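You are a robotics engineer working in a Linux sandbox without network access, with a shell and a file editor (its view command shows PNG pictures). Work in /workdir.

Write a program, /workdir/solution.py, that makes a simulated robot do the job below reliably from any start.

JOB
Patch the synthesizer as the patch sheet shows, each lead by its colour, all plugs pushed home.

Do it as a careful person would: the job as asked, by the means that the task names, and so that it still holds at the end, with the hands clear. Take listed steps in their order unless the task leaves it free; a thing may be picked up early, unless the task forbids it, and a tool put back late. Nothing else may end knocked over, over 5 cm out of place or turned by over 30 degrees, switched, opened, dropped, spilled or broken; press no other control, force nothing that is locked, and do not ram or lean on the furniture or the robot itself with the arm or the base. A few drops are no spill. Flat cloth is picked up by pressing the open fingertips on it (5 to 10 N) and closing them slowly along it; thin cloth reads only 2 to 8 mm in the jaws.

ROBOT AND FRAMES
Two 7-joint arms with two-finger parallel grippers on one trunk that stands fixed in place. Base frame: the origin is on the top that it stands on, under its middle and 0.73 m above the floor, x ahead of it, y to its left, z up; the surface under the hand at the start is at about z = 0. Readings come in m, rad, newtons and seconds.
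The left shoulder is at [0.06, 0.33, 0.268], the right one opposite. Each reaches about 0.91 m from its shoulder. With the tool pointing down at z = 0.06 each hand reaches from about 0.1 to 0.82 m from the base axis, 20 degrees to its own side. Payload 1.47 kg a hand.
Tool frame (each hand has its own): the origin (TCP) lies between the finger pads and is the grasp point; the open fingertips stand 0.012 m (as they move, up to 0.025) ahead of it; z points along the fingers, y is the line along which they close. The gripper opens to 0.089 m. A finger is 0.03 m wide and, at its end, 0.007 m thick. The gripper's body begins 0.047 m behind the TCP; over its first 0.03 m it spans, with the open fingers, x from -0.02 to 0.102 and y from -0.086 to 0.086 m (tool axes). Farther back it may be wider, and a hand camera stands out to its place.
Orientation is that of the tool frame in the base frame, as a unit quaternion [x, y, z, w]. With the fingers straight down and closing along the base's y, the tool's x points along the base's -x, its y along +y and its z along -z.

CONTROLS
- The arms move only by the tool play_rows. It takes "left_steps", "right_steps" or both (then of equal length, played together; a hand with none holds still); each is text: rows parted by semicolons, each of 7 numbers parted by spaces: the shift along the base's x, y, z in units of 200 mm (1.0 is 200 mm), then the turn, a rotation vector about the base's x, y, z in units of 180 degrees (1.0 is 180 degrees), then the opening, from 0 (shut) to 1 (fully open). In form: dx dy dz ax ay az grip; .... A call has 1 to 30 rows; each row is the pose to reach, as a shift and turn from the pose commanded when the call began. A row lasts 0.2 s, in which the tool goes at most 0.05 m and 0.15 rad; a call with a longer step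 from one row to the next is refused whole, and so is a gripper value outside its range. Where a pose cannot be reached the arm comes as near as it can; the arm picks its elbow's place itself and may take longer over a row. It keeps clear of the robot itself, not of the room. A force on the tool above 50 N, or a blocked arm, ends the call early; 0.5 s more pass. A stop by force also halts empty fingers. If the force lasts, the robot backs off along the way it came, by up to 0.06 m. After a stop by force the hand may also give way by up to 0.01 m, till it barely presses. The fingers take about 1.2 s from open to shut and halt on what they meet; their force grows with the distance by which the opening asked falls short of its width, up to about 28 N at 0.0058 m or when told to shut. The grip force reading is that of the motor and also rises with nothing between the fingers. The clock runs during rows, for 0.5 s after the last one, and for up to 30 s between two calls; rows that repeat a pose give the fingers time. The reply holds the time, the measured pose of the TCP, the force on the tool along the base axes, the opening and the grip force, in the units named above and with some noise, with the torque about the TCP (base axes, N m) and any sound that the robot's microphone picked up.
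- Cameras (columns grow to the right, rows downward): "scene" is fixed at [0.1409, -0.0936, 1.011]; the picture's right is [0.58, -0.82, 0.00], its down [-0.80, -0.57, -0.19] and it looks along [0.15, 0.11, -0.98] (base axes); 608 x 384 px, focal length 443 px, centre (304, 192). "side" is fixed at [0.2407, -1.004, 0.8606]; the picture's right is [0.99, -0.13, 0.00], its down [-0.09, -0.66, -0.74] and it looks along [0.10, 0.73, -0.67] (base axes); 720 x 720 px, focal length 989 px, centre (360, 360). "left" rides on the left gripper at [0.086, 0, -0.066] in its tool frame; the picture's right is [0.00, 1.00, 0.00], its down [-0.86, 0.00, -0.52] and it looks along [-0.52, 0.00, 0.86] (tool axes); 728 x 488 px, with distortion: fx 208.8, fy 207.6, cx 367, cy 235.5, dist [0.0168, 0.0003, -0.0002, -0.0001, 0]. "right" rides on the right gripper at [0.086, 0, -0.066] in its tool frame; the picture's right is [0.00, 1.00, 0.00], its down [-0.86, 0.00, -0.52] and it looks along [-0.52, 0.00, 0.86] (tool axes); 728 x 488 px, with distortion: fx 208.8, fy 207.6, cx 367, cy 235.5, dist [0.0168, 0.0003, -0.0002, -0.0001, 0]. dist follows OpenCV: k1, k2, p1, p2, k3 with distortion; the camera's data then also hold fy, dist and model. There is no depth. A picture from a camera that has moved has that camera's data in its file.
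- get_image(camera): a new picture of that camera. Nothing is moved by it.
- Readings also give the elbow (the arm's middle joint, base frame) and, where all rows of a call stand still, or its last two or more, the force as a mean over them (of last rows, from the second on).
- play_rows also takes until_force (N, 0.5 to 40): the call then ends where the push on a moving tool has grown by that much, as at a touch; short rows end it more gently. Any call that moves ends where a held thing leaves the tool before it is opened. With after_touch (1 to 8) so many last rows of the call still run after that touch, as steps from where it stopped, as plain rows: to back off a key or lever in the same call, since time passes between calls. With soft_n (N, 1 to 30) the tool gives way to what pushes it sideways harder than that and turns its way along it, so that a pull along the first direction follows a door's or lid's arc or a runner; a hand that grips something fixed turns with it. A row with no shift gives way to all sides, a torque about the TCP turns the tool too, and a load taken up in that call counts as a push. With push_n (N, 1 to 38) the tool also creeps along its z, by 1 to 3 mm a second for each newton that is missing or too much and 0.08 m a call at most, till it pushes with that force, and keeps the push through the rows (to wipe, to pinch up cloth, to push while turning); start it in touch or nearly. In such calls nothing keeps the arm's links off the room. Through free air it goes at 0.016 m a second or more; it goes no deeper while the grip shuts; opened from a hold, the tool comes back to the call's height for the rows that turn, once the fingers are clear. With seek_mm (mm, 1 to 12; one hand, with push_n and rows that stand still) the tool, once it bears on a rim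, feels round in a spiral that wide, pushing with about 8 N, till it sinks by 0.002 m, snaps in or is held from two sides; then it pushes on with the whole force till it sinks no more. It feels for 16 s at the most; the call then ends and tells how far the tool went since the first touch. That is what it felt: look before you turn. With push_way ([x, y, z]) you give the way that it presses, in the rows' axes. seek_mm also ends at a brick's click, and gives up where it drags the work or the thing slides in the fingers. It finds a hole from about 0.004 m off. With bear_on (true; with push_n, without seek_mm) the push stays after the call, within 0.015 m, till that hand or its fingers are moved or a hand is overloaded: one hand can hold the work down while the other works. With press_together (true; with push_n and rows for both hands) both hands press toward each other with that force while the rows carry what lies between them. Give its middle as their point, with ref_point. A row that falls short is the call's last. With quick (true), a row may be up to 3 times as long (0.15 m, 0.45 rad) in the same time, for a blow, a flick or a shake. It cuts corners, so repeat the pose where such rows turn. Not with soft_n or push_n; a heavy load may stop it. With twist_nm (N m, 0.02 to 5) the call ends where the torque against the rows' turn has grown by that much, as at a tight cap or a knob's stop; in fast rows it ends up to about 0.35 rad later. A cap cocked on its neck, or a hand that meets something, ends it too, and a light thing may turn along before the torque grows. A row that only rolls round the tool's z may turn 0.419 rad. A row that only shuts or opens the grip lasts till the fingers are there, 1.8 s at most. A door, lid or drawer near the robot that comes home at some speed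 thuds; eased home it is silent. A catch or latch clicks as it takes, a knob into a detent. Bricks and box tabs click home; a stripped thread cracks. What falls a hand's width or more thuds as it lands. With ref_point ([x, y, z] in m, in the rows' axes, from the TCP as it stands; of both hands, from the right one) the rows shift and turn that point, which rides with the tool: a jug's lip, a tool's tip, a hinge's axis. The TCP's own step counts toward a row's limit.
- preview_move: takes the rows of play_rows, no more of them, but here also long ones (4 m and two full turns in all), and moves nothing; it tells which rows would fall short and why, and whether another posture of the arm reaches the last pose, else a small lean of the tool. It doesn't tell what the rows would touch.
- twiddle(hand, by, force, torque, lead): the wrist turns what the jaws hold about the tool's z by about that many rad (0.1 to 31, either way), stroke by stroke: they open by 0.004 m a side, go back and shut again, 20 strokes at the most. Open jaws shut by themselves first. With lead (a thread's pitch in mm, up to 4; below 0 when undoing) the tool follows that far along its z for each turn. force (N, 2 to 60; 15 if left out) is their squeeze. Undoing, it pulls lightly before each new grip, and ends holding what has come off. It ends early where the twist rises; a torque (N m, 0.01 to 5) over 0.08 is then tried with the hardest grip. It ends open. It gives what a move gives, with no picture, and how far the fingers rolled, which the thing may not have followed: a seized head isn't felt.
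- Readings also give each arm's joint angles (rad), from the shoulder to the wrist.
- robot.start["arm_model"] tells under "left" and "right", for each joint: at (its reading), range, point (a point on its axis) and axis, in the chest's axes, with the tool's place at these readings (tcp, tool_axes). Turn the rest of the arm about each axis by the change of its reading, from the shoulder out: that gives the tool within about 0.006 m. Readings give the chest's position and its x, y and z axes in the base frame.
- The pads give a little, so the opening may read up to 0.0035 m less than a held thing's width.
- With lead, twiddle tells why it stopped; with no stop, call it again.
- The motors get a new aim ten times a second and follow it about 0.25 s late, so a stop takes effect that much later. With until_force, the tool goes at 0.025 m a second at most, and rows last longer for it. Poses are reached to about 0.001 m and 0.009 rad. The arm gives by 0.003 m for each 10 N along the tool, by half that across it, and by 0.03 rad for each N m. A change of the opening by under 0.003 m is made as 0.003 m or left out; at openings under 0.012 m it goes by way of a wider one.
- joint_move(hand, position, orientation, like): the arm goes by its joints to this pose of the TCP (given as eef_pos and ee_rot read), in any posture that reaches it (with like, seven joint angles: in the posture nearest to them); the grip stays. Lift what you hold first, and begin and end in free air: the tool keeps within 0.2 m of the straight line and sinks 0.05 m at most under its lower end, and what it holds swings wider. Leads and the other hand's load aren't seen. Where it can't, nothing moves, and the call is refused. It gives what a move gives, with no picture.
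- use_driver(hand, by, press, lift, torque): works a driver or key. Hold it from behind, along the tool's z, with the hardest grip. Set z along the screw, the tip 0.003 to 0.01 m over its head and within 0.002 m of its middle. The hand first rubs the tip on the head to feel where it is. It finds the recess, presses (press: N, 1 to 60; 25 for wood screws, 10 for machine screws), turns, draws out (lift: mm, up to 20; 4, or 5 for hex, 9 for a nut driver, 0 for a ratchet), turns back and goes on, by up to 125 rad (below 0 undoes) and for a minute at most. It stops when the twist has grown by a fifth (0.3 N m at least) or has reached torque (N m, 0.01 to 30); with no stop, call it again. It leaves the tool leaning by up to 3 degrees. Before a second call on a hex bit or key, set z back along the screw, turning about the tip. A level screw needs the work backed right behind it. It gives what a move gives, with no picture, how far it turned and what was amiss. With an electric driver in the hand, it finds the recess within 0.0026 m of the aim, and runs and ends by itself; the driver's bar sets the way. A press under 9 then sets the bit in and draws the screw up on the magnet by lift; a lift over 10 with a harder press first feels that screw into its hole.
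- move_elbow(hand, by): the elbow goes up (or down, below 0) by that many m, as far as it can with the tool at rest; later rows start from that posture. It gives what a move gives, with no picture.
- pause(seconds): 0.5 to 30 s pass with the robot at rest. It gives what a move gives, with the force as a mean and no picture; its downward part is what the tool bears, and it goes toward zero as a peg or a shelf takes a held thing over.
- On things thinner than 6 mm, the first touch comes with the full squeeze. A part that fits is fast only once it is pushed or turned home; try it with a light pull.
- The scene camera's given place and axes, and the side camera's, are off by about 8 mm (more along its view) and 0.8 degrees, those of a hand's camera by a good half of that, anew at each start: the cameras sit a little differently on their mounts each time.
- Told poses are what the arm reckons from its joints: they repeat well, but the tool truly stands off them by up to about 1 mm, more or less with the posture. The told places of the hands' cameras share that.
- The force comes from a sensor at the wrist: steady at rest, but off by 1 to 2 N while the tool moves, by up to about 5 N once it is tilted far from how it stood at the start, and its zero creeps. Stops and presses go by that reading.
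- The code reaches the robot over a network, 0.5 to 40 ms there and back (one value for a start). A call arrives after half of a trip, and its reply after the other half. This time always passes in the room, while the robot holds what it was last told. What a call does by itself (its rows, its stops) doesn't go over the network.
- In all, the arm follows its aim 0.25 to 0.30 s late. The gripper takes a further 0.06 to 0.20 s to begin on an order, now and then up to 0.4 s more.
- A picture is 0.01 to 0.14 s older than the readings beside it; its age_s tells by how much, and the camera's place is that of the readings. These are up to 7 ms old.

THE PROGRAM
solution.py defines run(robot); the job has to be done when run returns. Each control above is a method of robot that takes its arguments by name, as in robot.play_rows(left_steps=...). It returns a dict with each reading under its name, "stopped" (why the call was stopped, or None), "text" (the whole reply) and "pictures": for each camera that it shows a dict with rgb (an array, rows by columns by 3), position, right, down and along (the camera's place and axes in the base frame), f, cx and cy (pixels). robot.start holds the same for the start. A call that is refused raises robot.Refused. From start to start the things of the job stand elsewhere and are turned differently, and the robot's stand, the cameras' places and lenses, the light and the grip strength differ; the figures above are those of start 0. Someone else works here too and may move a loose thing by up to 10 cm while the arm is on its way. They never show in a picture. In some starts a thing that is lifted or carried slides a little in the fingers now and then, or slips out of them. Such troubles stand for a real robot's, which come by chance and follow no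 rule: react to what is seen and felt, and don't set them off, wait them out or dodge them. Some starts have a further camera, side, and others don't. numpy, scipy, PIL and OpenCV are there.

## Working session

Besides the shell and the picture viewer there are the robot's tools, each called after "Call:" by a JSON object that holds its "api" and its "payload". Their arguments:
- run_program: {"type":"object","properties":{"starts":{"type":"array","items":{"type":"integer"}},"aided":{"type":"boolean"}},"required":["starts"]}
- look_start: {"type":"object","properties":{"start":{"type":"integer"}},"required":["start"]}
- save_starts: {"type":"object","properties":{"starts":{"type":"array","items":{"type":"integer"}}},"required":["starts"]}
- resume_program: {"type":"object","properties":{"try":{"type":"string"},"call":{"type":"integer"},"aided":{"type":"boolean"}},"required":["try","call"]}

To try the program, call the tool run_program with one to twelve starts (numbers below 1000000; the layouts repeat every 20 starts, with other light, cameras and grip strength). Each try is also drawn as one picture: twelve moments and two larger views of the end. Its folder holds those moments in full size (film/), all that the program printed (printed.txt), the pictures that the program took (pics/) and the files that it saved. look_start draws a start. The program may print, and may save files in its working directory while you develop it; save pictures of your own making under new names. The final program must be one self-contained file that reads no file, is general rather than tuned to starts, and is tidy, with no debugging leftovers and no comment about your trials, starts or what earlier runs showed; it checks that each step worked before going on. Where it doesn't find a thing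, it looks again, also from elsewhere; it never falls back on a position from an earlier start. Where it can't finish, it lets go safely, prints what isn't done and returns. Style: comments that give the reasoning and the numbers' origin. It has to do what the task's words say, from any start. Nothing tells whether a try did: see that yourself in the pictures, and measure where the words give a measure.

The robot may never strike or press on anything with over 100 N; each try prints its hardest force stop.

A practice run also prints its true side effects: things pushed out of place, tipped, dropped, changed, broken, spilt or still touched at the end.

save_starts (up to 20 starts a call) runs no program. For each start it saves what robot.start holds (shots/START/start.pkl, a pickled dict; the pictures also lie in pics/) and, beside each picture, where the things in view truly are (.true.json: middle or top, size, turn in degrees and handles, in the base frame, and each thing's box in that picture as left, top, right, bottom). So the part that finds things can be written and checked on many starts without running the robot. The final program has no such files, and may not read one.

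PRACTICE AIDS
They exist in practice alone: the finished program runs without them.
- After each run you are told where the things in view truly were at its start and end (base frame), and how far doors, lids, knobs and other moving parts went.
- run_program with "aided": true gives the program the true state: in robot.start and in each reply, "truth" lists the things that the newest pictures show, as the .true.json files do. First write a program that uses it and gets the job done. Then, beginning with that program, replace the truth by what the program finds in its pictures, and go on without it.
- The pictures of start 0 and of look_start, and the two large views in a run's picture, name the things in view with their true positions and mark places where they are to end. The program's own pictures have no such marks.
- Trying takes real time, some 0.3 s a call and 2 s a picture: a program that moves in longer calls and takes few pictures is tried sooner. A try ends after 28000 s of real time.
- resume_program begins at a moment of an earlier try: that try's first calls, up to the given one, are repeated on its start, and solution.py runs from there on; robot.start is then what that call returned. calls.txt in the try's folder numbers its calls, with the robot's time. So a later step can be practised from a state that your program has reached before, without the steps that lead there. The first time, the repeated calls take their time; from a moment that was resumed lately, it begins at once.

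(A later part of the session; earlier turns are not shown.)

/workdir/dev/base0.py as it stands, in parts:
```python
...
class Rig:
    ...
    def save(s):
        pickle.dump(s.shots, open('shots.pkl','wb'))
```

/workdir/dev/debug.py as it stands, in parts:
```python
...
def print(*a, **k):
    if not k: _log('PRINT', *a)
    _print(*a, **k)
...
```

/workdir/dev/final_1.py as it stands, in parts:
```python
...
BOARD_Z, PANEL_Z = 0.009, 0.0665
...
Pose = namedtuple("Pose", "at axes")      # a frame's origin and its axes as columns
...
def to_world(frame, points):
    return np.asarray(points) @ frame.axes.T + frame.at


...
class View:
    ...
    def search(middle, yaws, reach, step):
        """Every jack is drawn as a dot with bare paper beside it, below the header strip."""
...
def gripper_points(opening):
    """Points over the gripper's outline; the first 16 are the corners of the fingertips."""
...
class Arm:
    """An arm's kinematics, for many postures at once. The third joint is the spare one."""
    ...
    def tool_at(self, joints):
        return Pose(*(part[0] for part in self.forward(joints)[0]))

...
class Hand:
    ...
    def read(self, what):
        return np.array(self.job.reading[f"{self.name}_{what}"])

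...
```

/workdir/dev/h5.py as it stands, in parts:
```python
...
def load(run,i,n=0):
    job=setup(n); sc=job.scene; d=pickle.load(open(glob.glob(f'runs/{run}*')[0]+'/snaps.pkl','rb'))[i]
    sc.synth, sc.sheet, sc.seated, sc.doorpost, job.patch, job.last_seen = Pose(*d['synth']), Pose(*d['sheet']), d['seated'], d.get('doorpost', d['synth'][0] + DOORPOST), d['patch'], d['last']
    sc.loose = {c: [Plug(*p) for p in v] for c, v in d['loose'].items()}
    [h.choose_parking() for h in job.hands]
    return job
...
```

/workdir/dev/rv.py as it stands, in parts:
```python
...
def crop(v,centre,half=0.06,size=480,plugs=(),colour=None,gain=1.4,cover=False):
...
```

```bash
cd /workdir; cat > dev/t70.py <<'E'
import pickle,sys,re,glob
exec(open('dev/final_1.py').read())
st=pickle.load(open('shots/16/start.pkl','rb'))
arms={'l':Arm(st,'left'),'r':Arm(st,'right')}
pat=re.compile(r"play_ ([lr]) #(\d+) t\d+ (\[.*?\]) q \[(.*?)\]\s+F (\[.*?\]) w ([\d.]+)(.*)")
out=[]
for d in sorted(glob.glob('runs/046_*')+glob.glob('runs/053_*')+glob.glob('runs/042_*')):
    try: L=open(d+'/log.txt').read().splitlines()
    except: continue
    rows=[m for m in map(pat.search,L) if m]
    s=[]
    for i,m in enumerate(rows):
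        if 'heard: snap' in m.group(7):
            h=m.group(1); p=np.array(eval(m.group(3))); q=np.array(m.group(4).split(),float); w=float(m.group(6))
            t=arms[h].tool_at(q); lean=np.degrees(np.arccos(-t.axes[2,2]))
            low=to_world(Pose(p,t.axes),gripper_points(w)[:16])[:,2].min()-PANEL_Z
            went=re.search(r"touch: (\[.*?\])",m.group(7))
            if lean>20:
                n=rows[i+1]
                s.append("%2.0f° low %4.1f went %s next dz %4.1f"%(lean,low*1e3, "%5.1f"%(eval(went.group(1))[2]*1e3) if went else '  - ',(eval(n.group(3))[2]-p[2])*1e3)); out.append(low)
    print(d[5:],' | '.join(s))
print(np.sort(np.round(np.array(out)*1e3,1)))
E
python dev/t70.py
```

```text
042_start460 34° low  0.9 went -13.3 next dz  0.0 | 59° low  0.0 went -15.5 next dz  0.0 | 46° low  1.2 went -14.1 next dz  0.1 | 47° low  0.6 went -15.6 next dz -0.1
042_start462 46° low  0.1 went -15.5 next dz  0.0 | 37° low  0.1 went -15.6 next dz  0.0
042_start463 57° low  0.1 went -15.8 next dz  0.1 | 49° low  0.6 went -15.9 next dz  0.0 | 44° low  0.0 went -15.3 next dz -0.1
042_start465 46° low -0.0 went -15.5 next dz  0.1 | 39° low  1.4 went -13.3 next dz  0.0
042_start467 48° low  0.4 went -16.3 next dz  0.0 | 46° low  1.0 went -14.7 next dz  0.1 | 49° low  0.6 went -16.6 next dz  0.0
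042_start469 44° low  0.1 went -16.0 next dz  0.1 | 46° low  0.9 went -16.3 next dz  0.2 | 49° low  0.1 went -16.6 next dz  0.0
042_start470 47° low -0.0 went -16.3 next dz  0.1 | 42° low  0.4 went -15.2 next dz  0.0 | 43° low  0.3 went -15.8 next dz  0.1
042_start471 43° low -0.4 went -15.3 next dz  0.0 | 58° low -0.1 went -16.9 next dz  0.0 | 47° low -0.0 went -15.3 next dz -0.1 | 46° low  1.6 went -14.8 next dz -0.1
042_start472 45° low  2.0 went -13.8 next dz  0.2 | 37° low  1.1 went -14.4 next dz  0.0
042_start475 35° low  0.9 went -13.5 next dz -0.1 | 42° low  1.4 went -14.1 next dz  0.0
042_start476 34° low  1.2 went -13.6 next dz -0.1 | 53° low  0.2 went -15.7 next dz  0.1 | 45° low  2.3 went -13.2 next dz  0.0 | 47° low  0.3 went -14.4 next dz  0.0
042_start478 55° low  0.4 went -15.9 next dz  0.0 | 42° low  1.6 went -14.8 next dz -0.1 | 50° low  0.0 went -16.0 next dz  0.0
046_start560 36° low  0.6 went -13.6 next dz -0.1 | 58° low -0.1 went -16.8 next dz  0.1 | 52° low  0.2 went -13.9 next dz  0.0 | 60° low  0.6 went -15.8 next dz  0.0
046_start561 57° low  0.5 went -17.1 next dz  0.1 | 46° low  2.9 went -14.5 next dz  0.0 | 43° low  0.5 went -14.3 next dz  0.3
046_start562 32° low  2.4 went -12.5 next dz  0.0
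046_start565 45° low  0.4 went -13.7 next dz  0.1
046_start566 35° low  0.4 went -13.4 next dz  0.0 | 55° low  1.5 went -13.4 next dz  0.0 | 45° low  2.2 went -14.1 next dz  0.0 | 46° low  0.3 went -14.4 next dz  0.0
046_start567 34° low  3.9 went -13.1 next dz  0.0 | 54° low  0.3 went -16.0 next dz  0.1 | 43° low  0.3 went -16.3 next dz  0.1 | 47° low  0.7 went -15.5 next dz  0.0
046_start568 36° low  0.3 went -14.1 next dz  0.0 | 55° low  0.3 went -15.4 next dz  0.0 | 48° low  0.4 went -16.1 next dz  0.1 | 45° low  0.3 went -13.4 next dz  0.0
046_start569 42° low  0.3 went -14.7 next dz  0.0 | 47° low  0.5 went -16.1 next dz  0.6 | 37° low -0.0 went -15.2 next dz  0.0
046_start570 46° low  0.7 went -14.9 next dz  0.0 | 44° low  2.7 went -13.7 next dz -0.1 | 39° low  1.5 went -13.3 next dz  0.1 | 40° low  0.8 went -13.2 next dz  0.0
046_start573 38° low  0.6 went -15.3 next dz -0.1 | 57° low  0.2 went -15.5 next dz  0.0 | 46° low  0.5 went -14.7 next dz -0.1 | 47° low  0.1 went -14.3 next dz  0.0
046_start576 57° low  0.1 went -15.0 next dz  0.0 | 45° low  1.1 went -13.5 next dz -0.1 | 42° low  0.9 went -14.2 next dz  0.0
046_start582 48° low  0.5 went -16.0 next dz -0.1 | 35° low  0.7 went -13.7 next dz  0.0
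053_start565 45° low  0.0 went -14.2 next dz -0.1 | 34° low  0.6 went -14.4 next dz -0.1
053_start576 34° low  1.6 went -13.3 next dz -0.2 | 59° low  0.0 went -15.7 next dz -0.2 | 45° low  0.9 went -13.5 next dz -0.4 | 38° low  3.3 went -14.1 next dz -0.2
053_start680 57° low  0.1 went -16.9 next dz -0.2 | 46° low  0.9 went -15.4 next dz -0.4 | 47° low  0.6 went -15.3 next dz -0.2
053_start681 44° low -0.1 went -16.1 next dz -0.1 | 46° low  0.3 went -15.2 next dz -0.1
053_start682 41° low  0.5 went -13.9 next dz -0.2 | 46° low  0.6 went -13.9 next dz -0.1 | 35° low  0.5 went -13.4 next dz -0.1
053_start683 54° low  0.0 went -16.7 next dz -0.2 | 47° low  0.2 went -16.3 next dz -0.1
053_start686 37° low  0.7 went -14.4 next dz -0.1 | 57° low  0.3 went -14.2 next dz -0.2 | 45° low  1.2 went -13.9 next dz -0.3 | 40° low  0.4 went -14.2 next dz -0.1
053_start687 51° low  0.0 went -14.9 next dz -0.2 | 46° low  0.7 went -15.0 next dz -0.3 | 48° low  0.3 went -15.8 next dz -0.2
053_start690 48° low  1.2 went -15.3 next dz -0.1 | 47° low  1.4 went -14.5 next dz -0.2 | 38° low  1.3 went -14.0 next dz -0.3
053_start691 52° low -0.0 went -16.4 next dz -0.2 | 47° low  0.1 went -15.5 next dz -0.1 | 46° low  0.9 went -14.7 next dz -0.1
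053_start694 54° low  1.3 went -16.1 next dz -0.3 | 46° low  2.8 went -14.0 next dz -0.3 | 48° low  0.7 went -15.6 next dz -0.3
053_start699 45° low  2.0 went -13.8 next dz -0.4 | 47° low  1.2 went -14.8 next dz -0.7
[-0.4 -0.1 -0.1 -0.1  0.   0.  -0.  -0.  -0.  -0.   0.   0.  -0.  -0.
 -0.  -0.   0.1  0.1  0.1  0.1  0.1  0.1  0.1  0.1  0.1  0.2  0.2  0.2
  0.2  0.3  0.3  0.3  0.3  0.3  0.3  0.3  0.3  0.3  0.3  0.3  0.3  0.4
  0.4  0.4  0.4  0.4  0.4  0.4  0.5  0.5  0.5  0.5  0.5  0.5  0.5  0.6
  0.6  0.6  0.6  0.6  0.6  0.6  0.6  0.6  0.7  0.7  0.7  0.7  0.7  0.7
  0.8  0.9  0.9  0.9  0.9  0.9  0.9  0.9  1.   1.1  1.1  1.2  1.2  1.2
  1.2  1.2  1.3  1.3  1.4  1.4  1.4  1.5  1.5  1.6  1.6  1.6  2.   2.
  2.2  2.3  2.4  2.7  2.8  2.9  3.3  3.9]
```

```bash
cd /workdir; sed -n 209,213p runs/046_start561/calls.txt; grep -n "def hop" -A26 solution.py; cat > solution.py <<'E'
def run(robot):
    def show(tag, r):
        t = robot.get_image(camera="side").get("truth") or robot.get_image(camera="scene").get("truth") or []
        zs = [x for x in t if "plug" in x["name"] and x["centre"][2] > 0.05]
        print(tag, "tcp", [round(v, 4) for v in r["left_eef_pos"]], "F", r["left_wrist_force"], "w", r["left_gripper_width"],
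              [(x["name"][:3], x["centre"][2], x["tilt"], x["foot_top_z"]) for x in zs])
    def rows(n, g=0, dz=0):
        return "; ".join(["0 0 %f 0 0 0 %f" % (dz / 0.2, g)] * n)
    show("start", robot.start)
    r = robot.play_rows(left_steps=rows(6), push_n=15, push_way=[0, 0, -1]); show("15x6", r)
    r = robot.play_rows(left_steps=rows(2, 0.020 / 0.089)); show("open", r)
    p = list(r["left_eef_pos"]); p[2] += 0.004
    r = robot.joint_move(hand="left", position=p, orientation=list(r["left_ee_rot"]), like=list(r["left_joint angles"])); show("up 4", r)
    r = robot.play_rows(left_steps=rows(2, 0)); show("shut", r)
    r = robot.play_rows(left_steps=rows(6), push_n=15, push_way=[0, 0, -1]); show("15x6", r)
    r = robot.play_rows(left_steps=rows(2, 0.026 / 0.089)); show("open", r)
E
```

```text
209 378.2 s joint_move
210 379.7 s joint_move
211 381.3 s joint_move
212 381.3 s get_image
213 382.4 s joint_move
1030:    def hop(self, pose, joints):
1031-        self.job.call("joint_move", hand=self.name, position=pose.at.tolist(),
1032-                      orientation=Rotation.from_matrix(pose.axes).as_quat().tolist(),
1033-                      like=joints.tolist())
1034-        self.check()
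1035-
1036-    def travel(self, goal):
1037-        """Take the hand up from where it is and over to a posture."""
1038-        self.rise()
1039-        path = self.way_to(goal)
1040-        if path is None:
1041-            self.other.park()
1042-            path = self.way_to(goal, 100)
1043-        if path is None:
1044-            raise Trouble(f"the {self.name} arm has no clear way")
1045-        self.follow(path)
1046-
1047-    def choose_parking(self):
1048-        """Where the wall is near, the parked arm has to keep its elbow in."""
1049-        joints, cost = self.best_postures(self.arm.forward(self.PARKED)[0], self.PARKED[None])
1050-        if np.isfinite(cost[0]):
1051-            self.parked = joints[0]
1052-
1053-    @property
1054-    def is_parked(self):
1055-        return np.abs(self.joints - self.parked).max() < 0.2
1056-
```

Call:
{"api": "resume_program", "payload": {"try": "046_start561", "call": 211, "aided": true}}

```text
start 561: the program ran to its end; ended at 390 s after 13 calls; force stops 0; side effects: none; picture: runs/058_start561/film.png
truly, at the start (base frame, m): yellow synthesizer lead middle [0.414, -0.188, 0.013]; yellow synthesizer plug middle [0.274, -0.166, 0.017], turned -90.0 degrees; yellow synthesizer plug middle [0.274, -0.21, 0.017], turned -90.0 degrees; green synthesizer lead middle [0.414, 0.337, 0.013]; green synthesizer plug middle [0.273, 0.359, 0.017], turned -90.0 degrees; green synthesizer plug middle [0.273, 0.315, 0.017], turned -90.0 degrees; red synthesizer lead middle [0.414, -0.283, 0.013]; red synthesizer plug middle [0.274, -0.261, 0.017], turned -90.0 degrees; red synthesizer plug middle [0.274, -0.305, 0.017], turned -90.0 degrees; blue synthesizer lead middle [0.414, 0.242, 0.013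]; blue synthesizer plug middle [0.273, 0.264, 0.017], turned -90.0 degrees; blue synthesizer plug middle [0.273, 0.22, 0.017], turned -90.0 degrees; desktop synthesizer middle [0.369, 0.027, 0.045], turned -90.0 degrees; synthesizer kit board middle [0.369, 0.027, 0.005], turned -90.0 degrees; patch sheet middle [0.644, 0.012, 0.133], turned -90.0 degrees
truly, at the end (base frame, m): yellow synthesizer lead middle [0.414, -0.188, 0.013]; yellow synthesizer plug middle [0.274, -0.166, 0.017], turned -90.0 degrees; yellow synthesizer plug middle [0.274, -0.21, 0.017], turned -90.0 degrees; green synthesizer lead middle [0.414, 0.337, 0.013]; green synthesizer plug middle [0.273, 0.359, 0.017], turned -90.0 degrees; green synthesizer plug middle [0.273, 0.315, 0.017], turned -90.0 degrees; red synthesizer lead middle [0.391, 0.101, 0.164]; red synthesizer plug middle [0.365, 0.002, 0.076], turned -81.0 degrees; red synthesizer plug middle [0.31, 0.152, 0.076], turned 12.0 degrees; blue synthesizer lead middle [0.414, 0.243, 0.013]; blue synthesizer plug middle [0.273, 0.264, 0.017], turned -90.0 degrees; blue synthesizer plug middle [0.273, 0.22, 0.017], turned -90.0 degrees; desktop synthesizer middle [0.37, 0.027, 0.045], turned -90.0 degrees; synthesizer kit board middle [0.37, 0.027, 0.005], turned -90.0 degrees
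start tcp [0.3452, 0.3774, 0.219] F [0.4, -0.7, 0.0] w 0.0301 [('red', 0.076, 0, [0.037, 0.115]), ('red', 0.076, 1, [0.037, 0.115])]
15x6 tcp [0.3469, 0.3774, 0.1865] F [0.6, -0.7, 0.0] w 0.0 [('red', 0.076, 0, [0.037, 0.115]), ('red', 0.076, 1, [0.037, 0.115])]
open tcp [0.3468, 0.3774, 0.1865] F [0.6, -0.8, 0.0] w 0.0201 [('red', 0.076, 0, [0.037, 0.115]), ('red', 0.076, 1, [0.037, 0.115])]
up 4 tcp [0.3466, 0.3772, 0.1904] F [0.5, -0.7, -0.4] w 0.0201 [('red', 0.076, 0, [0.037, 0.115]), ('red', 0.076, 1, [0.037, 0.115])]
shut tcp [0.3466, 0.3772, 0.1903] F [0.5, -0.8, -0.5] w 0.0 [('red', 0.076, 0, [0.037, 0.115]), ('red', 0.076, 1, [0.037, 0.115])]
15x6 tcp [0.3469, 0.3775, 0.1539] F [0.5, -0.8, -0.1] w 0.0 [('red', 0.076, 0, [0.037, 0.115]), ('red', 0.076, 1, [0.037, 0.115])]
open tcp [0.347, 0.3775, 0.1552] F [0.6, -0.8, -0.1] w 0.026 [('red', 0.076, 0, [0.037, 0.115]), ('red', 0.076, 1, [0.037, 0.115])]
```

```bash
cd /workdir; awk '$2>455 && $2<475' runs/046_start561/calls.txt; awk '$2>785 && $2<800' runs/046_start561/calls.txt; grep -n "snap" runs/046_start561/log.txt | grep play_ | cut -c1-120
```

```text
248 457.1 s play_rows
249 468.4 s play_rows
250 469.5 s play_rows
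251 470.2 s joint_move
252 471.6 s play_rows
253 471.6 s get_image
254 473.8 s play_rows
396 785.4 s play_rows
397 795.2 s play_rows
398 796.5 s play_rows
399 797.3 s joint_move
400 798.6 s play_rows
401 798.6 s get_image
170:[ 177]     play_ r #92 t196 [0.3642, 0.0031, 0.1281] q [ 0.88  0.07 -0.04  2.27  0.    0.79 -2.32]  F [-2.5, -3.3, 2
282:[ 335]     play_ r #168 t360 [0.3095, 0.1504, 0.1035] q [ 0.98  0.37  0.11  1.94 -0.02  0.81 -0.17]  F [-0.7, -0.2, 
361:[ 442]     play_ l #211 t468 [0.2981, -0.0191, 0.0937] q [ 1.21  0.61  0.12  1.77 -0.64  1.64 -0.45]  F [0.0, 0.1, -
481:[ 624]     play_ l #296 t659 [0.3635, -0.0994, 0.1278] q [0.94 0.3  0.02 1.97 0.   0.87 2.7 ]  F [0.7, -1.5, 9.4] w 
563:[ 764]     play_ l #345 t795 [0.2878, 0.0477, 0.098] q [ 1.15 -0.07  0.11  2.67 -1.17  0.88 -0.73]  F [1.5, -0.5, 0.
683:[ 953]     play_ r #429 t984 [0.364, 0.1522, 0.1285] q [ 0.99  0.42  0.02  1.78 -0.01  0.92  0.32]  F [-0.5, -1.1, 1
761:[1043]     play_ r #476 t1093 [0.2922, -0.0847, 0.0962] q [ 1.07 -0.02  0.15  2.58 -0.87  1.04 -0.7 ]  F [-0.2, -0.7
939:[1227]     play_ l #595 t1345 [0.3636, 0.1011, 0.1073] q [ 0.58 -0.1   0.07  2.53 -0.01  0.71 -0.56]  F [0.0, 0.0, 0
```

Call:
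{"api": "resume_program", "payload": {"try": "046_start561", "call": 249, "aided": true}}

```text
start 561: the program ran to its end; ended at 478 s after 13 calls; force stops 0; side effects: none; picture: runs/059_start561/film.png
truly, at the start (base frame, m): yellow synthesizer lead middle [0.414, -0.188, 0.013]; yellow synthesizer plug middle [0.274, -0.166, 0.017], turned -90.0 degrees; yellow synthesizer plug middle [0.274, -0.21, 0.017], turned -90.0 degrees; green synthesizer lead middle [0.414, 0.337, 0.013]; green synthesizer plug middle [0.273, 0.359, 0.017], turned -90.0 degrees; green synthesizer plug middle [0.273, 0.315, 0.017], turned -90.0 degrees; red synthesizer lead middle [0.414, -0.283, 0.013]; red synthesizer plug middle [0.274, -0.261, 0.017], turned -90.0 degrees; red synthesizer plug middle [0.274, -0.305, 0.017], turned -90.0 degrees; blue synthesizer lead middle [0.414, 0.242, 0.013]; blue synthesizer plug middle [0.273, 0.264, 0.017], turned -90.0 degrees; blue synthesizer plug middle [0.273, 0.22, 0.017], turned -90.0 degrees; desktop synthesizer middle [0.369, 0.027, 0.045], turned -90.0 degrees; synthesizer kit board middle [0.369, 0.027, 0.005], turned -90.0 degrees; patch sheet middle [0.644, 0.012, 0.133], turned -90.0 degrees
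truly, at the end (base frame, m): yellow synthesizer lead middle [0.414, -0.188, 0.013]; green synthesizer lead middle [0.329, 0.143, 0.116]; green synthesizer plug middle [0.253, 0.308, 0.018], turned -155.0 degrees; green synthesizer plug middle [0.31, 0.002, 0.076], turned -35.0 degrees; red synthesizer lead middle [0.393, 0.102, 0.159]; red synthesizer plug middle [0.365, 0.002, 0.076], turned -81.0 degrees; red synthesizer plug middle [0.31, 0.152, 0.076], turned 11.0 degrees; blue synthesizer lead middle [0.414, 0.243, 0.013]; blue synthesizer plug middle [0.273, 0.264, 0.017], turned -90.0 degrees; blue synthesizer plug middle [0.273, 0.22, 0.017], turned -90.0 degrees; desktop synthesizer middle [0.37, 0.027, 0.045], turned -90.0 degrees; synthesizer kit board middle [0.37, 0.027, 0.005], turned -90.0 degrees; patch sheet middle [0.644, 0.012, 0.133], turned -90.0 degrees
start tcp [0.298, -0.0191, 0.0938] F [0.0, 0.1, -0.1] w 0.0152 [('gre', 0.076, 0, [0.037, 0.115]), ('red', 0.076, 0, [0.037, 0.115]), ('red', 0.076, 0, [0.037, 0.115])]
15x6 tcp [0.298, -0.0194, 0.0936] F [-2.6, 2.6, 12.9] w 0.0152 [('gre', 0.076, 1, [0.037, 0.115]), ('red', 0.076, 0, [0.037, 0.115]), ('red', 0.076, 0, [0.037, 0.115])]
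open tcp [0.2977, -0.0194, 0.0938] F [-1.0, -0.4, -0.1] w 0.0201 [('gre', 0.076, 0, [0.037, 0.115]), ('red', 0.076, 0, [0.037, 0.115]), ('red', 0.076, 0, [0.037, 0.115])]
up 4 tcp [0.2979, -0.0191, 0.0976] F [-0.3, -0.9, -1.2] w 0.0201 [('gre', 0.076, 0, [0.037, 0.115]), ('red', 0.076, 0, [0.037, 0.115]), ('red', 0.076, 0, [0.037, 0.115])]
shut tcp [0.2978, -0.019, 0.0976] F [-0.4, -0.5, -0.9] w 0.0152 [('gre', 0.076, 0, [0.037, 0.115]), ('red', 0.076, 0, [0.037, 0.115]), ('red', 0.076, 0, [0.037, 0.115])]
15x6 tcp [0.2984, -0.0198, 0.0955] F [-3.3, 3.0, 15.1] w 0.0149 [('gre', 0.076, 1, [0.037, 0.115]), ('red', 0.076, 0, [0.037, 0.115]), ('red', 0.076, 0, [0.037, 0.115])]
open tcp [0.2984, -0.0197, 0.0955] F [0.0, -0.5, -1.0] w 0.026 [('gre', 0.076, 0, [0.037, 0.115]), ('red', 0.076, 0, [0.037, 0.115]), ('red', 0.076, 0, [0.037, 0.115])]
```

```bash
cd /workdir; cp dev/final_1.py solution.py; ls -d runs/04[7-9]* runs/05[0-2]*; python - <<'E'
from PIL import Image
im=Image.open('runs/046_start561/film.png'); print(im.size)
im.crop((0,600,640,1000)).resize((1280,800),Image.LANCZOS).save('mine/z561.png')
E
```

```text
runs/047_start12
runs/048_start560
runs/049_start560
runs/050_start560
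runs/051_start561
runs/052_start561
(1280, 1000)
```

View /workdir/mine/z561.png

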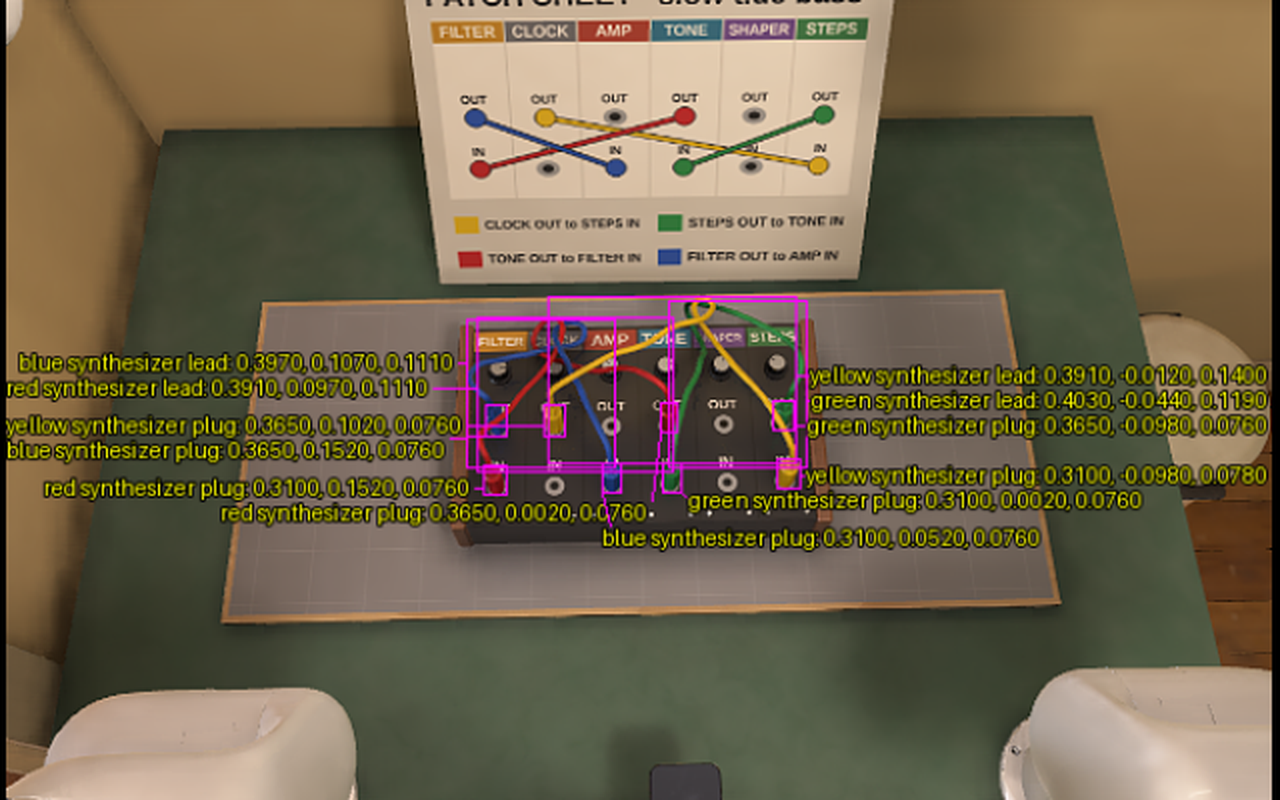

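```bash
cd /workdir; for r in 051 052; do echo == $r; cat runs/${r}_start561/solution.py | head -40; cat runs/${r}_start561/printed.txt | cut -c1-300; head -3 runs/${r}_start561/calls.txt; tail -3 runs/${r}_start561/calls.txt; done; awk '$2>1080 && $2<1098' runs/046_start561/calls.txt
```

```text
== 051
"""Patch a desktop synthesizer as its patch sheet shows.

The hand cameras find the panel, calibrate themselves on its jack rings and read the sheet.
A lead's first plug is taken by its barrel with the hand leaning over the cord, so that it can be
stood upright over its jack. A plug that lies too awkwardly for that, as the second one mostly
does, is taken as it lies; the other hand then holds its pin while the fingers swing in line
with it. The tip feels for the jack, and the plug is pushed until it is heard to snap home.
At the end the cameras check that every plug stands in its jack at the height of home.

Lengths are in metres, forces in newtons, and angles in degrees except for the joints'.
"""
import contextlib
import functools
import itertools
from collections import namedtuple

import cv2
import numpy as np
from scipy.optimize import least_squares
from scipy.spatial.transform import Rotation

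X, Y, Z = np.eye(3)
RANDOM = np.random.default_rng(0)
DOWN = np.diag([-1.0, 1.0, -1.0])  # the tool's axes with the fingers straight down

# The things, as measured in rectified pictures. The synthesizer's frame has its origin on the
# bench under the middle of the case, with x away from the robot and y to the left.
BOARD_Z, PANEL_Z = 0.009, 0.0665
BOARD = ((-0.160, -0.370, -0.1), (0.160, 0.370, BOARD_Z))
# Where the wall at the bench's left end gives way to a doorway. It is put 13 mm nearer than it
# was measured, as the synthesizer may stand a little off its usual place on the bench.
DOORPOST = (-0.26, 0.495, 0)
NEAREST_WALL = 0.42  # the y of a wall that just leaves room for the left shoulder
ROOM_DEPTH = 0.62    # from the doorpost to the framed boards on the wall behind the bench
CASE = ((-0.098, -0.164, -0.1), (0.098, 0.164, PANEL_Z))
CHEEKS = (((-0.098, 0.150, -0.1), (0.098, 0.164, 0.070)),
          ((-0.098, -0.164, -0.1), (0.098, -0.150, 0.070)))
KNOBS = ((0.036, -0.137, 0.0), (0.060, 0.137, 0.081))
ROWS = {"OUT": -0.006, "IN": -0.061}
JACKS = {(row, column): np.array([x, 0.125 - 0.05 * column, PANEL_Z])
1 0.1 s get_image
2 0.1 s get_image
3 1.9 s play_rows
547 1098.7 s play_rows
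548 1103.5 s play_rows
549 1105.1 s joint_move
== 052
"""Patch a desktop synthesizer as its patch sheet shows.

The hand cameras find the panel, calibrate themselves on its jack rings and read the sheet.
A lead's first plug is taken by its barrel with the hand leaning over the cord, so that it can be
stood upright over its jack. A plug that lies too awkwardly for that, as the second one mostly
does, is taken as it lies; the other hand then holds its pin while the fingers swing in line
with it. The tip feels for the jack, and the plug is pushed until it is heard to snap home.
At the end the cameras check that every plug stands in its jack at the height of home.

Lengths are in metres, forces in newtons, and angles in degrees except for the joints'.
"""
import contextlib
import functools
import itertools
from collections import namedtuple

import cv2
import numpy as np
from scipy.optimize import least_squares
from scipy.spatial.transform import Rotation

X, Y, Z = np.eye(3)
RANDOM = np.random.default_rng(0)
DOWN = np.diag([-1.0, 1.0, -1.0])  # the tool's axes with the fingers straight down

# The things, as measured in rectified pictures. The synthesizer's frame has its origin on the
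# bench under the middle of the case, with x away from the robot and y to the left.
BOARD_Z, PANEL_Z = 0.009, 0.0665
BOARD = ((-0.160, -0.370, -0.1), (0.160, 0.370, BOARD_Z))
# Where the wall at the bench's left end gives way to a doorway. It is put 13 mm nearer than it
# was measured, as the synthesizer may stand a little off its usual place on the bench.
DOORPOST = (-0.26, 0.495, 0)
NEAREST_WALL = 0.42  # the y of a wall that just leaves room for the left shoulder
ROOM_DEPTH = 0.62    # from the doorpost to the framed boards on the wall behind the bench
CASE = ((-0.098, -0.164, -0.1), (0.098, 0.164, PANEL_Z))
CHEEKS = (((-0.098, 0.150, -0.1), (0.098, 0.164, 0.070)),
          ((-0.098, -0.164, -0.1), (0.098, -0.150, 0.070)))
KNOBS = ((0.036, -0.137, 0.0), (0.060, 0.137, 0.081))
ROWS = {"OUT": -0.006, "IN": -0.061}
JACKS = {(row, column): np.array([x, 0.125 - 0.05 * column, PANEL_Z])
1 0.1 s get_image
2 0.1 s get_image
3 1.9 s play_rows
572 1143.0 s play_rows
573 1147.5 s play_rows
574 1151.0 s play_rows
541 1083.1 s play_rows
542 1093.0 s play_rows
543 1094.4 s play_rows
544 1095.1 s joint_move
545 1096.5 s play_rows
546 1096.5 s get_image
```

```bash
cd /workdir; for r in 051 052; do echo == $r; ls runs/${r}_start561; tail -32 runs/${r}_start561/solution.py; cat runs/${r}_start561/printed.txt | cut -c1-300; cat runs/${r}_start561/log.txt 2>/dev/null| cut -c1-250 | tail -12; done
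```

```text
== 051
calls.txt
film
film.png
printed.txt
solution.py
                self.patch_lead(colour)
            for jack in self.proud:
                self.attempt(self.finish_push, jack)
            self.doubtful = not self.persist(self.inspect)
            if not self.left_undone():
                return

    def left_undone(self):
        if not self.patch:
            return ["no lead is patched"]
        name = "{} jack {}".format
        return ([f"no {colour} plug is in the {name(row, column + 1)}"
                 for colour in self.patch for row, column in self.missing(colour)]
                + [f"the plug in the {name(row, column + 1)} is not home" for row, column in self.proud]
                + ["the plugs could not be checked"] * self.doubtful)

    def do(self):
        if all(self.persist(step) for step in (self.find_synth, self.calibrate, self.find_patch)):
            self.attempt(self.survey)  # each plug is looked for again before it is taken
            self.patch_all()
        for hand in self.hands:
            self.attempt(hand.park)


def run(robot):
    job = Job(robot)
    job.do()
    undone = job.left_undone()
    print("Not done: " + "; ".join(undone) + "." if undone else "All four leads are patched.")

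def run(robot):
    return
== 052
calls.txt
film
film.png
log.txt
pics
printed.txt
solution.py
views.pkl
    return r
Job.follow_synth = _dfs
_wrap(None, 'fit_plug', lambda a, r: ([v.index for v in a[0]], a[1], _fmt(r[0]), r[1].round(2).tolist()))
_plug_in = Job.plug_in; _SNAP = []
def _snap(self, colour):
    sc = self.scene; _COL[0] = colour
    _SNAP.append(dict(clock=self.reading['clock'], synth=tuple(sc.synth), sheet=tuple(sc.sheet), seated=dict(sc.seated), loose={c: [tuple(p) for p in v] for c, v in sc.loose.items()}, doorpost=sc.doorpost,
                      patch=self.patch, last=dict(self.last_seen), cams=[(h.camera.mount, h.camera.gains) for h in self.hands]))
    _pickle.dump(_SNAP, open('snaps.pkl', 'wb')); _log('SNAP', len(_SNAP) - 1, 'clock', self.reading['clock'])
    return _plug_in(self, colour)
Job.plug_in = _snap
_RESUME = None
def _resumed(robot):
    job = Job(robot); d = _pickle.loads(_RESUME); sc = job.scene
    sc.synth, sc.sheet, sc.seated, sc.doorpost, job.patch, job.last_seen = Pose(*d['synth']), Pose(*d['sheet']), d['seated'], d.get('doorpost', d['synth'][0] + DOORPOST), d['patch'], d['last']
    sc.loose = {c: [Plug(*p) for p in v] for c, v in d['loose'].items()}
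    for h, (m, g) in zip(job.hands, d['cams']): h.camera.mount, h.camera.gains = m, g
    job.place_wall(); job.patch_all(); [h.park() for h in job.hands]; print(job.left_undone())
_run = run
def run(robot):
    try: (_resumed if robot.start['clock'] > 1 else _run)(robot)
    except Exception:
        _log(_tb.format_exc()); _print(_tb.format_exc()[-700:])
    finally:
        _pickle.dump(_VIEWS, open('views.pkl', 'wb')); _log('END')

def _resumed(robot):
    job = Job(robot); d = _pickle.loads(b"\x80\x04\x95\x0e\x05\x00\x00\x00\x00\x00\x00}\x94(\x8c\x05clock\x94G@\x91W33333\x8c\x05synth\x94\x8c\x16numpy._core.multiarray\x94\x8c\x0c_reconstruct\x94\x93\x94\x8c\x05numpy\x94\x8c\x07ndarray\x94\x93\x94K\x00\x85\x94C\x01b\x94\x87\x94R\x94(K\x01K\x03\x85\x94h\x06\x8c\x05dtype\x94\x93\x94\x8c\x02f8\x94\x89\x88\x87\x94R\x94(K\x03\x8c\x01<\x94NNNJ\xff\xff\xff\xffJ\xff\xff\xff\xffK\x00t\x94b\x89C\x18\x9c\xd4lu\x1a\xb0\xd7?\xd4\xba\xd2kV\x98\x9b?\x00\x00\x00\x00\x00\x00\x00\x00\x94t\x94bh\x05h\x08K\x00\x85\x94h\n\x87\x94R\x94(K\x01K\x03K\x03\x86\x94h\x12\x89CH\x15\xdc\x9e\x08\xff\xff\xef?.\xbe\xda\xa3\xe3tO\xbf\x00\x00\x00\x00\x00\x00\x00\x000\xbe\xda\xa3\xe3tO?\x12\xdc\x9e\x08\xff\xff\xef?\x00\x00\x00\x00\x00\x00\x00\x00\x00\x00\x00\x00\x00\x00\x00\x00\x00\x00\x00\x00\x00\x00\x00\x00\xff\xff\xff\xff\xff\xff\xef?\x94t\x94b\x86\x94\x8c\x05sheet\x94h\x05h\x08K\x00\x85\x94h\n\x87\x94R\x94(K\x01K\x03\x85\x94h\x12\x89C\x18\xb0a\x80[\x9c\x9a\xe1?\xd0\xb9r3\x03\x16\x8f?\x00\x00\x00\x00\x00\x00\x00\x00\x94t\x94bh\x05h\x08K\x00\x85\x94h\n\x87\x94R\x94(K\x01K\x03K\x03\x86\x94h\x12\x89CH\x8a\xaf\xf5\x97\xc0\xfe\xef?\x1e\xdd\x89+\x0b\xdf\x91?\x00\x00\x00\x00\x00\x00\x00\x00\x1e\xdd\x89+\x0b\xdf\x91\xbf\x8a\xaf\xf5\x97\xc0\xfe\xef?\x00\x00\x00\x00\x00\x00\x00\x00\x00\x00\x00\x00\x00\x00\x00\x00\x00\x00\x00\x00\x00\x00\x00\x00\x00\x00\x00\x00\x00\x00\xf0?\x94t\x94b\x86\x94\x8c\x06seated\x94}\x94(\x8c\x03OUT\x94K\x03\x86\x94\x8c\x03red\x94\x8c\x02IN\x94K\x00\x86\x94h0h1K\x03\x86\x94\x8c\x05green\x94h.K\x05\x86\x94h4h1K\x02\x86\x94\x8c\x04blue\x94h.K\x00\x86\x94h7h1K\x05\x86\x94\x8c\x06yellow\x94u\x8c\x05loose\x94}\x94(h0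]\x94h4]\x94h7]\x94h:]\x94h\x05h\x08K\x00\x85\x94h\n\x87\x94R\x94(K\x01K\x03\x85\x94h\x12\x89C\x18\xfb\xf10y\xc60\xd2?\xfeeR$RK\xc5\xbfL7\x89A`\xe5\x90?\x94t\x94bh\x05h\x08K\x00\x85\x94h\n\x87\x94R\x94(K\x01K\x03\x85\x94h\x12\x89C\x18S\x06\x80\x85\xc1\xff\xef\xbf\xf3\x15_\x9e\xfa\x9d\x7f\xbf\x00\x00\x00\x00\x00\x00\x00\x00\x94t\x94b\x86\x94au\x8c\x08doorpost\x94h\x05h\x08K\x00\x85\x94h\n\x87\x94R\x94(K\x01K\x03\x85\x94h\x12\x89C\x18\xe0\x8f\xbd\xac\r1\xbc?\xae9\xcf\xf0\xcc\xb3\xe0?\x00\x00\x00\x00\x00\x00\x00\x00\x94t\x94b\x8c\x05patch\x94}\x94(h0]\x94(h/h2eh:]\x94(h.K\x01\x86\x94h9eh4]\x94(h5h3eh7]\x94(h8h6eu\x8c\x04last\x94}\x94(h0h\x05h\x08K\x00\x85\x94h\n\x87\x94R\x94(K\x01K\x03\x85\x94h\x12\x89C\x18%3\xb7ie\xbb\xd4?\xac\xa6z\xaal\xbf\xcf\xbfL[S\x96\xde\x16\x92?\x94t\x94bh4h\x05h\x08K\x00\x85\x94h\n\x87\x94R\x94(K\x01K\x03\x85\x94h\x12\x89C\x18\xf9S\x14j\xdak\xd0?\x9c\x9f\x88\x87\x8a\x15\xd3?~Q\xc5xT\x07\x95?\x94t\x94bh7h\x05h\x08K\x00\x85\x94h\n\x87\x94R\x94(K\x01K\x03\x85\x94h\x12\x89C\x18S\xc8\xe1\x01d\xde\xcf?e\xc4u\xc27*\xc9?-\xe4Q\xeb\\\x8e\x95?\x94t\x94bh:hCu\x8c\x04cams\x94]\x94(h\x05h\x08K\x00\x85\x94h\n\x87\x94R\x94(K\x01K\x06\x85\x94h\x12\x89C0Dm\xbe\x17\xaepR?\xa4A\x97\xfa\xcfID\xbf\x01\x898\x86fQ\x86\xbf\xd3\xbbhXg\x0cr\xbfy\x12J^\x84\x07w\xbf\x96\x13U\xc4\xe9Xy\xbf\x94t\x94bh\x05h\x08K\x00\x85\x94h\n\x87\x94R\x94(K\x01K\x03\x85\x94h\x0f\x8c\x02f4\x94\x89\x88\x87\x94R\x94(K\x03h\x13NNNJ\xff\xff\xff\xffJ\xff\xff\xff\xffK\x00t\x94b\x89C\x0c5Hc?\xbav\x80?\xd3\xe8\x91?\x94t\x94b\x86\x94h\x05h\x08K\x00\x85\x94h\n\x87\x94R\x94(K\x01K\x06\x85\x94h\x12\x89C0b\xe1\xb9\xb5\xf5xN\xbf\xed\xd8\x02YI\x8aS?\xa1%R\xa2\xb5\xda\x81\xbf\x8cKWUu\xdd}\xbf6\x1d@'\xe2IX?\xee>\xc3\x02\xde>S?\x94t\x94bh\x05h\x08K\x00\x85\x94h\n\x87\x94R\x94(K\x01K\x03\x85\x94h~\x89C\x0c.\xeeb?\x11\x11\x81?_m\x91?\x94t\x94b\x86\x94eu.");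 sc = job.scene
    sc.synth, sc.sheet, sc.seated, job.patch, job.last_seen = Pose(*d['synth']), Pose(*d['sheet']), d['seated'], d['patch'], d['last']
    for h, (m, g) in zip(job.hands, d['cams']): h.camera.mount, h.camera.gains = m, g
    job.place_wall()
    job.finish_push(('IN', 5))
[  18]     play_ r #17 t1134 [0.3103, -0.0972, 0.1282] q [ 0.69 -0.28  0.06  2.64  0.02  0.78  0.73]  F [-2.1, -1.9, 19.7] w 0.0096  
[  21]     play_ r #18 t1137 [0.31, -0.0975, 0.1281] q [ 0.69 -0.29  0.06  2.65  0.02  0.77  0.73]  F [-2.2, -1.9, 30.2] w 0.0096  
[  24]     play_ r #19 t1139 [0.3094, -0.0977, 0.1282] q [ 0.69 -0.29  0.06  2.65  0.02  0.77  0.73]  F [-0.1, -0.2, 0.6] w 0.0257  
[  24] leave yellow
[  24]     joint r #20 t1140 [0.3095, -0.0978, 0.1361] q [ 0.69 -0.31  0.06  2.64  0.03  0.8   0.73] dq0.03 F [0.0, -0.1, 0.7] w 0.0257  
[  25]     play_ r #21 t1141 [0.3096, -0.0978, 0.1361] q [ 0.69 -0.31  0.06  2.64  0.03  0.8   0.73]  F [0.0, -0.2, 0.8] w 0.0357  
[  25]     view 0 right [ 0.399 -0.098  0.212]
[  26]     play_ r #22 t1143 [0.2746, -0.0982, 0.148] q [ 0.72 -0.43  0.1   2.7   0.06  0.86  0.78]  F [0.0, -0.2, 0.6] w 0.0357 3 
[  28]     play_ r #23 t1148 [0.274, -0.0984, 0.2414] q [ 0.74 -0.56  0.08  2.51  0.04  1.17  0.78]  F [-0.1, -0.3, 0.5] w 0.0357 3 
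[  30]     play_ r #24 t1151 [0.275, -0.0981, 0.3104] q [ 0.73 -0.57  0.08  2.33  0.04  1.38  0.78]  F [-0.1, -0.2, 0.5] w 0.0357 3 
[  30]      TRUTH []
[  30] END
```

```bash
cd /workdir; cat > solution.py <<'E'
def run(robot):
    def show(tag, r):
        t = robot.get_image(camera="side").get("truth") or robot.get_image(camera="scene").get("truth") or []
        zs = [x for x in t if "plug" in x["name"] and "yellow" in x["name"] and x["centre"][2] > 0.05]
        print(tag, "tcp", [round(v, 4) for v in r["right_eef_pos"]], "F", r["right_wrist_force"], "w", r["right_gripper_width"],
              [(x["name"][:3], x["centre"][2], x["tilt"], x["foot_top_z"]) for x in zs], [l for l in r["text"].splitlines() if "heard" in l])
    def rows(n, g=0, dz=0):
        return "; ".join(["0 0 %f 0 0 0 %f" % (dz / 0.2, g)] * n)
    show("start", robot.start)
    r = robot.play_rows(right_steps=rows(6), push_n=15, push_way=[0, 0, -1]); show("15x6", r)
    r = robot.play_rows(right_steps=rows(2, 0.020 / 0.089)); show("open", r)
    p = list(r["right_eef_pos"]); p[2] += 0.004
    r = robot.joint_move(hand="right", position=p, orientation=list(r["right_ee_rot"]), like=list(r["right_joint angles"])); show("up 4", r)
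    r = robot.play_rows(right_steps=rows(2, 0)); show("shut", r)
    r = robot.play_rows(right_steps=rows(6), push_n=15, push_way=[0, 0, -1]); show("15x6", r)
    r = robot.play_rows(right_steps=rows(2, 0.026 / 0.089)); show("open", r)
E
```

```text
(no output)
```

Call:
{"api": "resume_program", "payload": {"try": "046_start561", "call": 542, "aided": true}}

```text
start 561: the program ran to its end; ended at 1102 s after 13 calls; force stops 0; side effects: none; picture: runs/060_start561/film.png
truly, at the start (base frame, m): yellow synthesizer lead middle [0.414, -0.188, 0.013]; yellow synthesizer plug middle [0.274, -0.166, 0.017], turned -90.0 degrees; yellow synthesizer plug middle [0.274, -0.21, 0.017], turned -90.0 degrees; green synthesizer lead middle [0.414, 0.337, 0.013]; green synthesizer plug middle [0.273, 0.359, 0.017], turned -90.0 degrees; green synthesizer plug middle [0.273, 0.315, 0.017], turned -90.0 degrees; red synthesizer lead middle [0.414, -0.283, 0.013]; red synthesizer plug middle [0.274, -0.261, 0.017], turned -90.0 degrees; red synthesizer plug middle [0.274, -0.305, 0.017], turned -90.0 degrees; blue synthesizer lead middle [0.414, 0.242, 0.013]; blue synthesizer plug middle [0.273, 0.264, 0.017], turned -90.0 degrees; blue synthesizer plug middle [0.273, 0.22, 0.017], turned -90.0 degrees; desktop synthesizer middle [0.369, 0.027, 0.045], turned -90.0 degrees; synthesizer kit board middle [0.369, 0.027, 0.005], turned -90.0 degrees; patch sheet middle [0.644, 0.012, 0.133], turned -90.0 degrees
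truly, at the end (base frame, m): yellow synthesizer lead middle [0.392, -0.134, 0.107]; yellow synthesizer plug middle [0.272, -0.153, 0.017], turned -150.0 degrees; yellow synthesizer plug middle [0.31, -0.098, 0.076], turned -126.0 degrees; green synthesizer lead middle [0.403, -0.044, 0.119]; green synthesizer plug middle [0.365, -0.098, 0.076], turned -145.0 degrees; green synthesizer plug middle [0.31, 0.002, 0.076], turned -36.0 degrees; red synthesizer lead middle [0.391, 0.096, 0.109]; red synthesizer plug middle [0.365, 0.002, 0.076], turned -79.0 degrees; red synthesizer plug middle [0.31, 0.152, 0.076], turned 8.0 degrees; blue synthesizer lead middle [0.396, 0.105, 0.11]; blue synthesizer plug middle [0.31, 0.052, 0.076], turned -71.0 degrees; blue synthesizer plug middle [0.365, 0.152, 0.076], turned 68.0 degrees; desktop synthesizer middle [0.37, 0.027, 0.045], turned -90.0 degrees; synthesizer kit board middle [0.37, 0.027, 0.005], turned -90.0 degrees; patch sheet middle [0.644, 0.012, 0.133], turned -90.0 degrees
start tcp [0.2921, -0.0848, 0.0963] F [-0.2, -0.7, 1.2] w 0.0152 [('yel', 0.078, 1, [0.039, 0.117])] ['heard: snap']
15x6 tcp [0.2919, -0.0846, 0.0962] F [-2.9, -4.9, 15.2] w 0.0152 [('yel', 0.078, 1, [0.038, 0.117])] []
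open tcp [0.2918, -0.0848, 0.0965] F [-0.7, -0.8, 1.7] w 0.0195 [('yel', 0.078, 0, [0.039, 0.117])] []
up 4 tcp [0.2919, -0.0846, 0.1004] F [-0.4, -0.2, 0.1] w 0.0201 [('yel', 0.078, 0, [0.039, 0.117])] []
shut tcp [0.2919, -0.0847, 0.1004] F [-0.4, -0.2, 0.0] w 0.0152 [('yel', 0.078, 0, [0.039, 0.117])] []
15x6 tcp [0.2923, -0.0841, 0.0984] F [-2.9, -3.1, 13.5] w 0.0152 [('yel', 0.076, 1, [0.037, 0.115])] []
open tcp [0.2922, -0.0842, 0.0984] F [-0.5, -0.1, 0.2] w 0.0257 [('yel', 0.076, 1, [0.037, 0.115])] []
```

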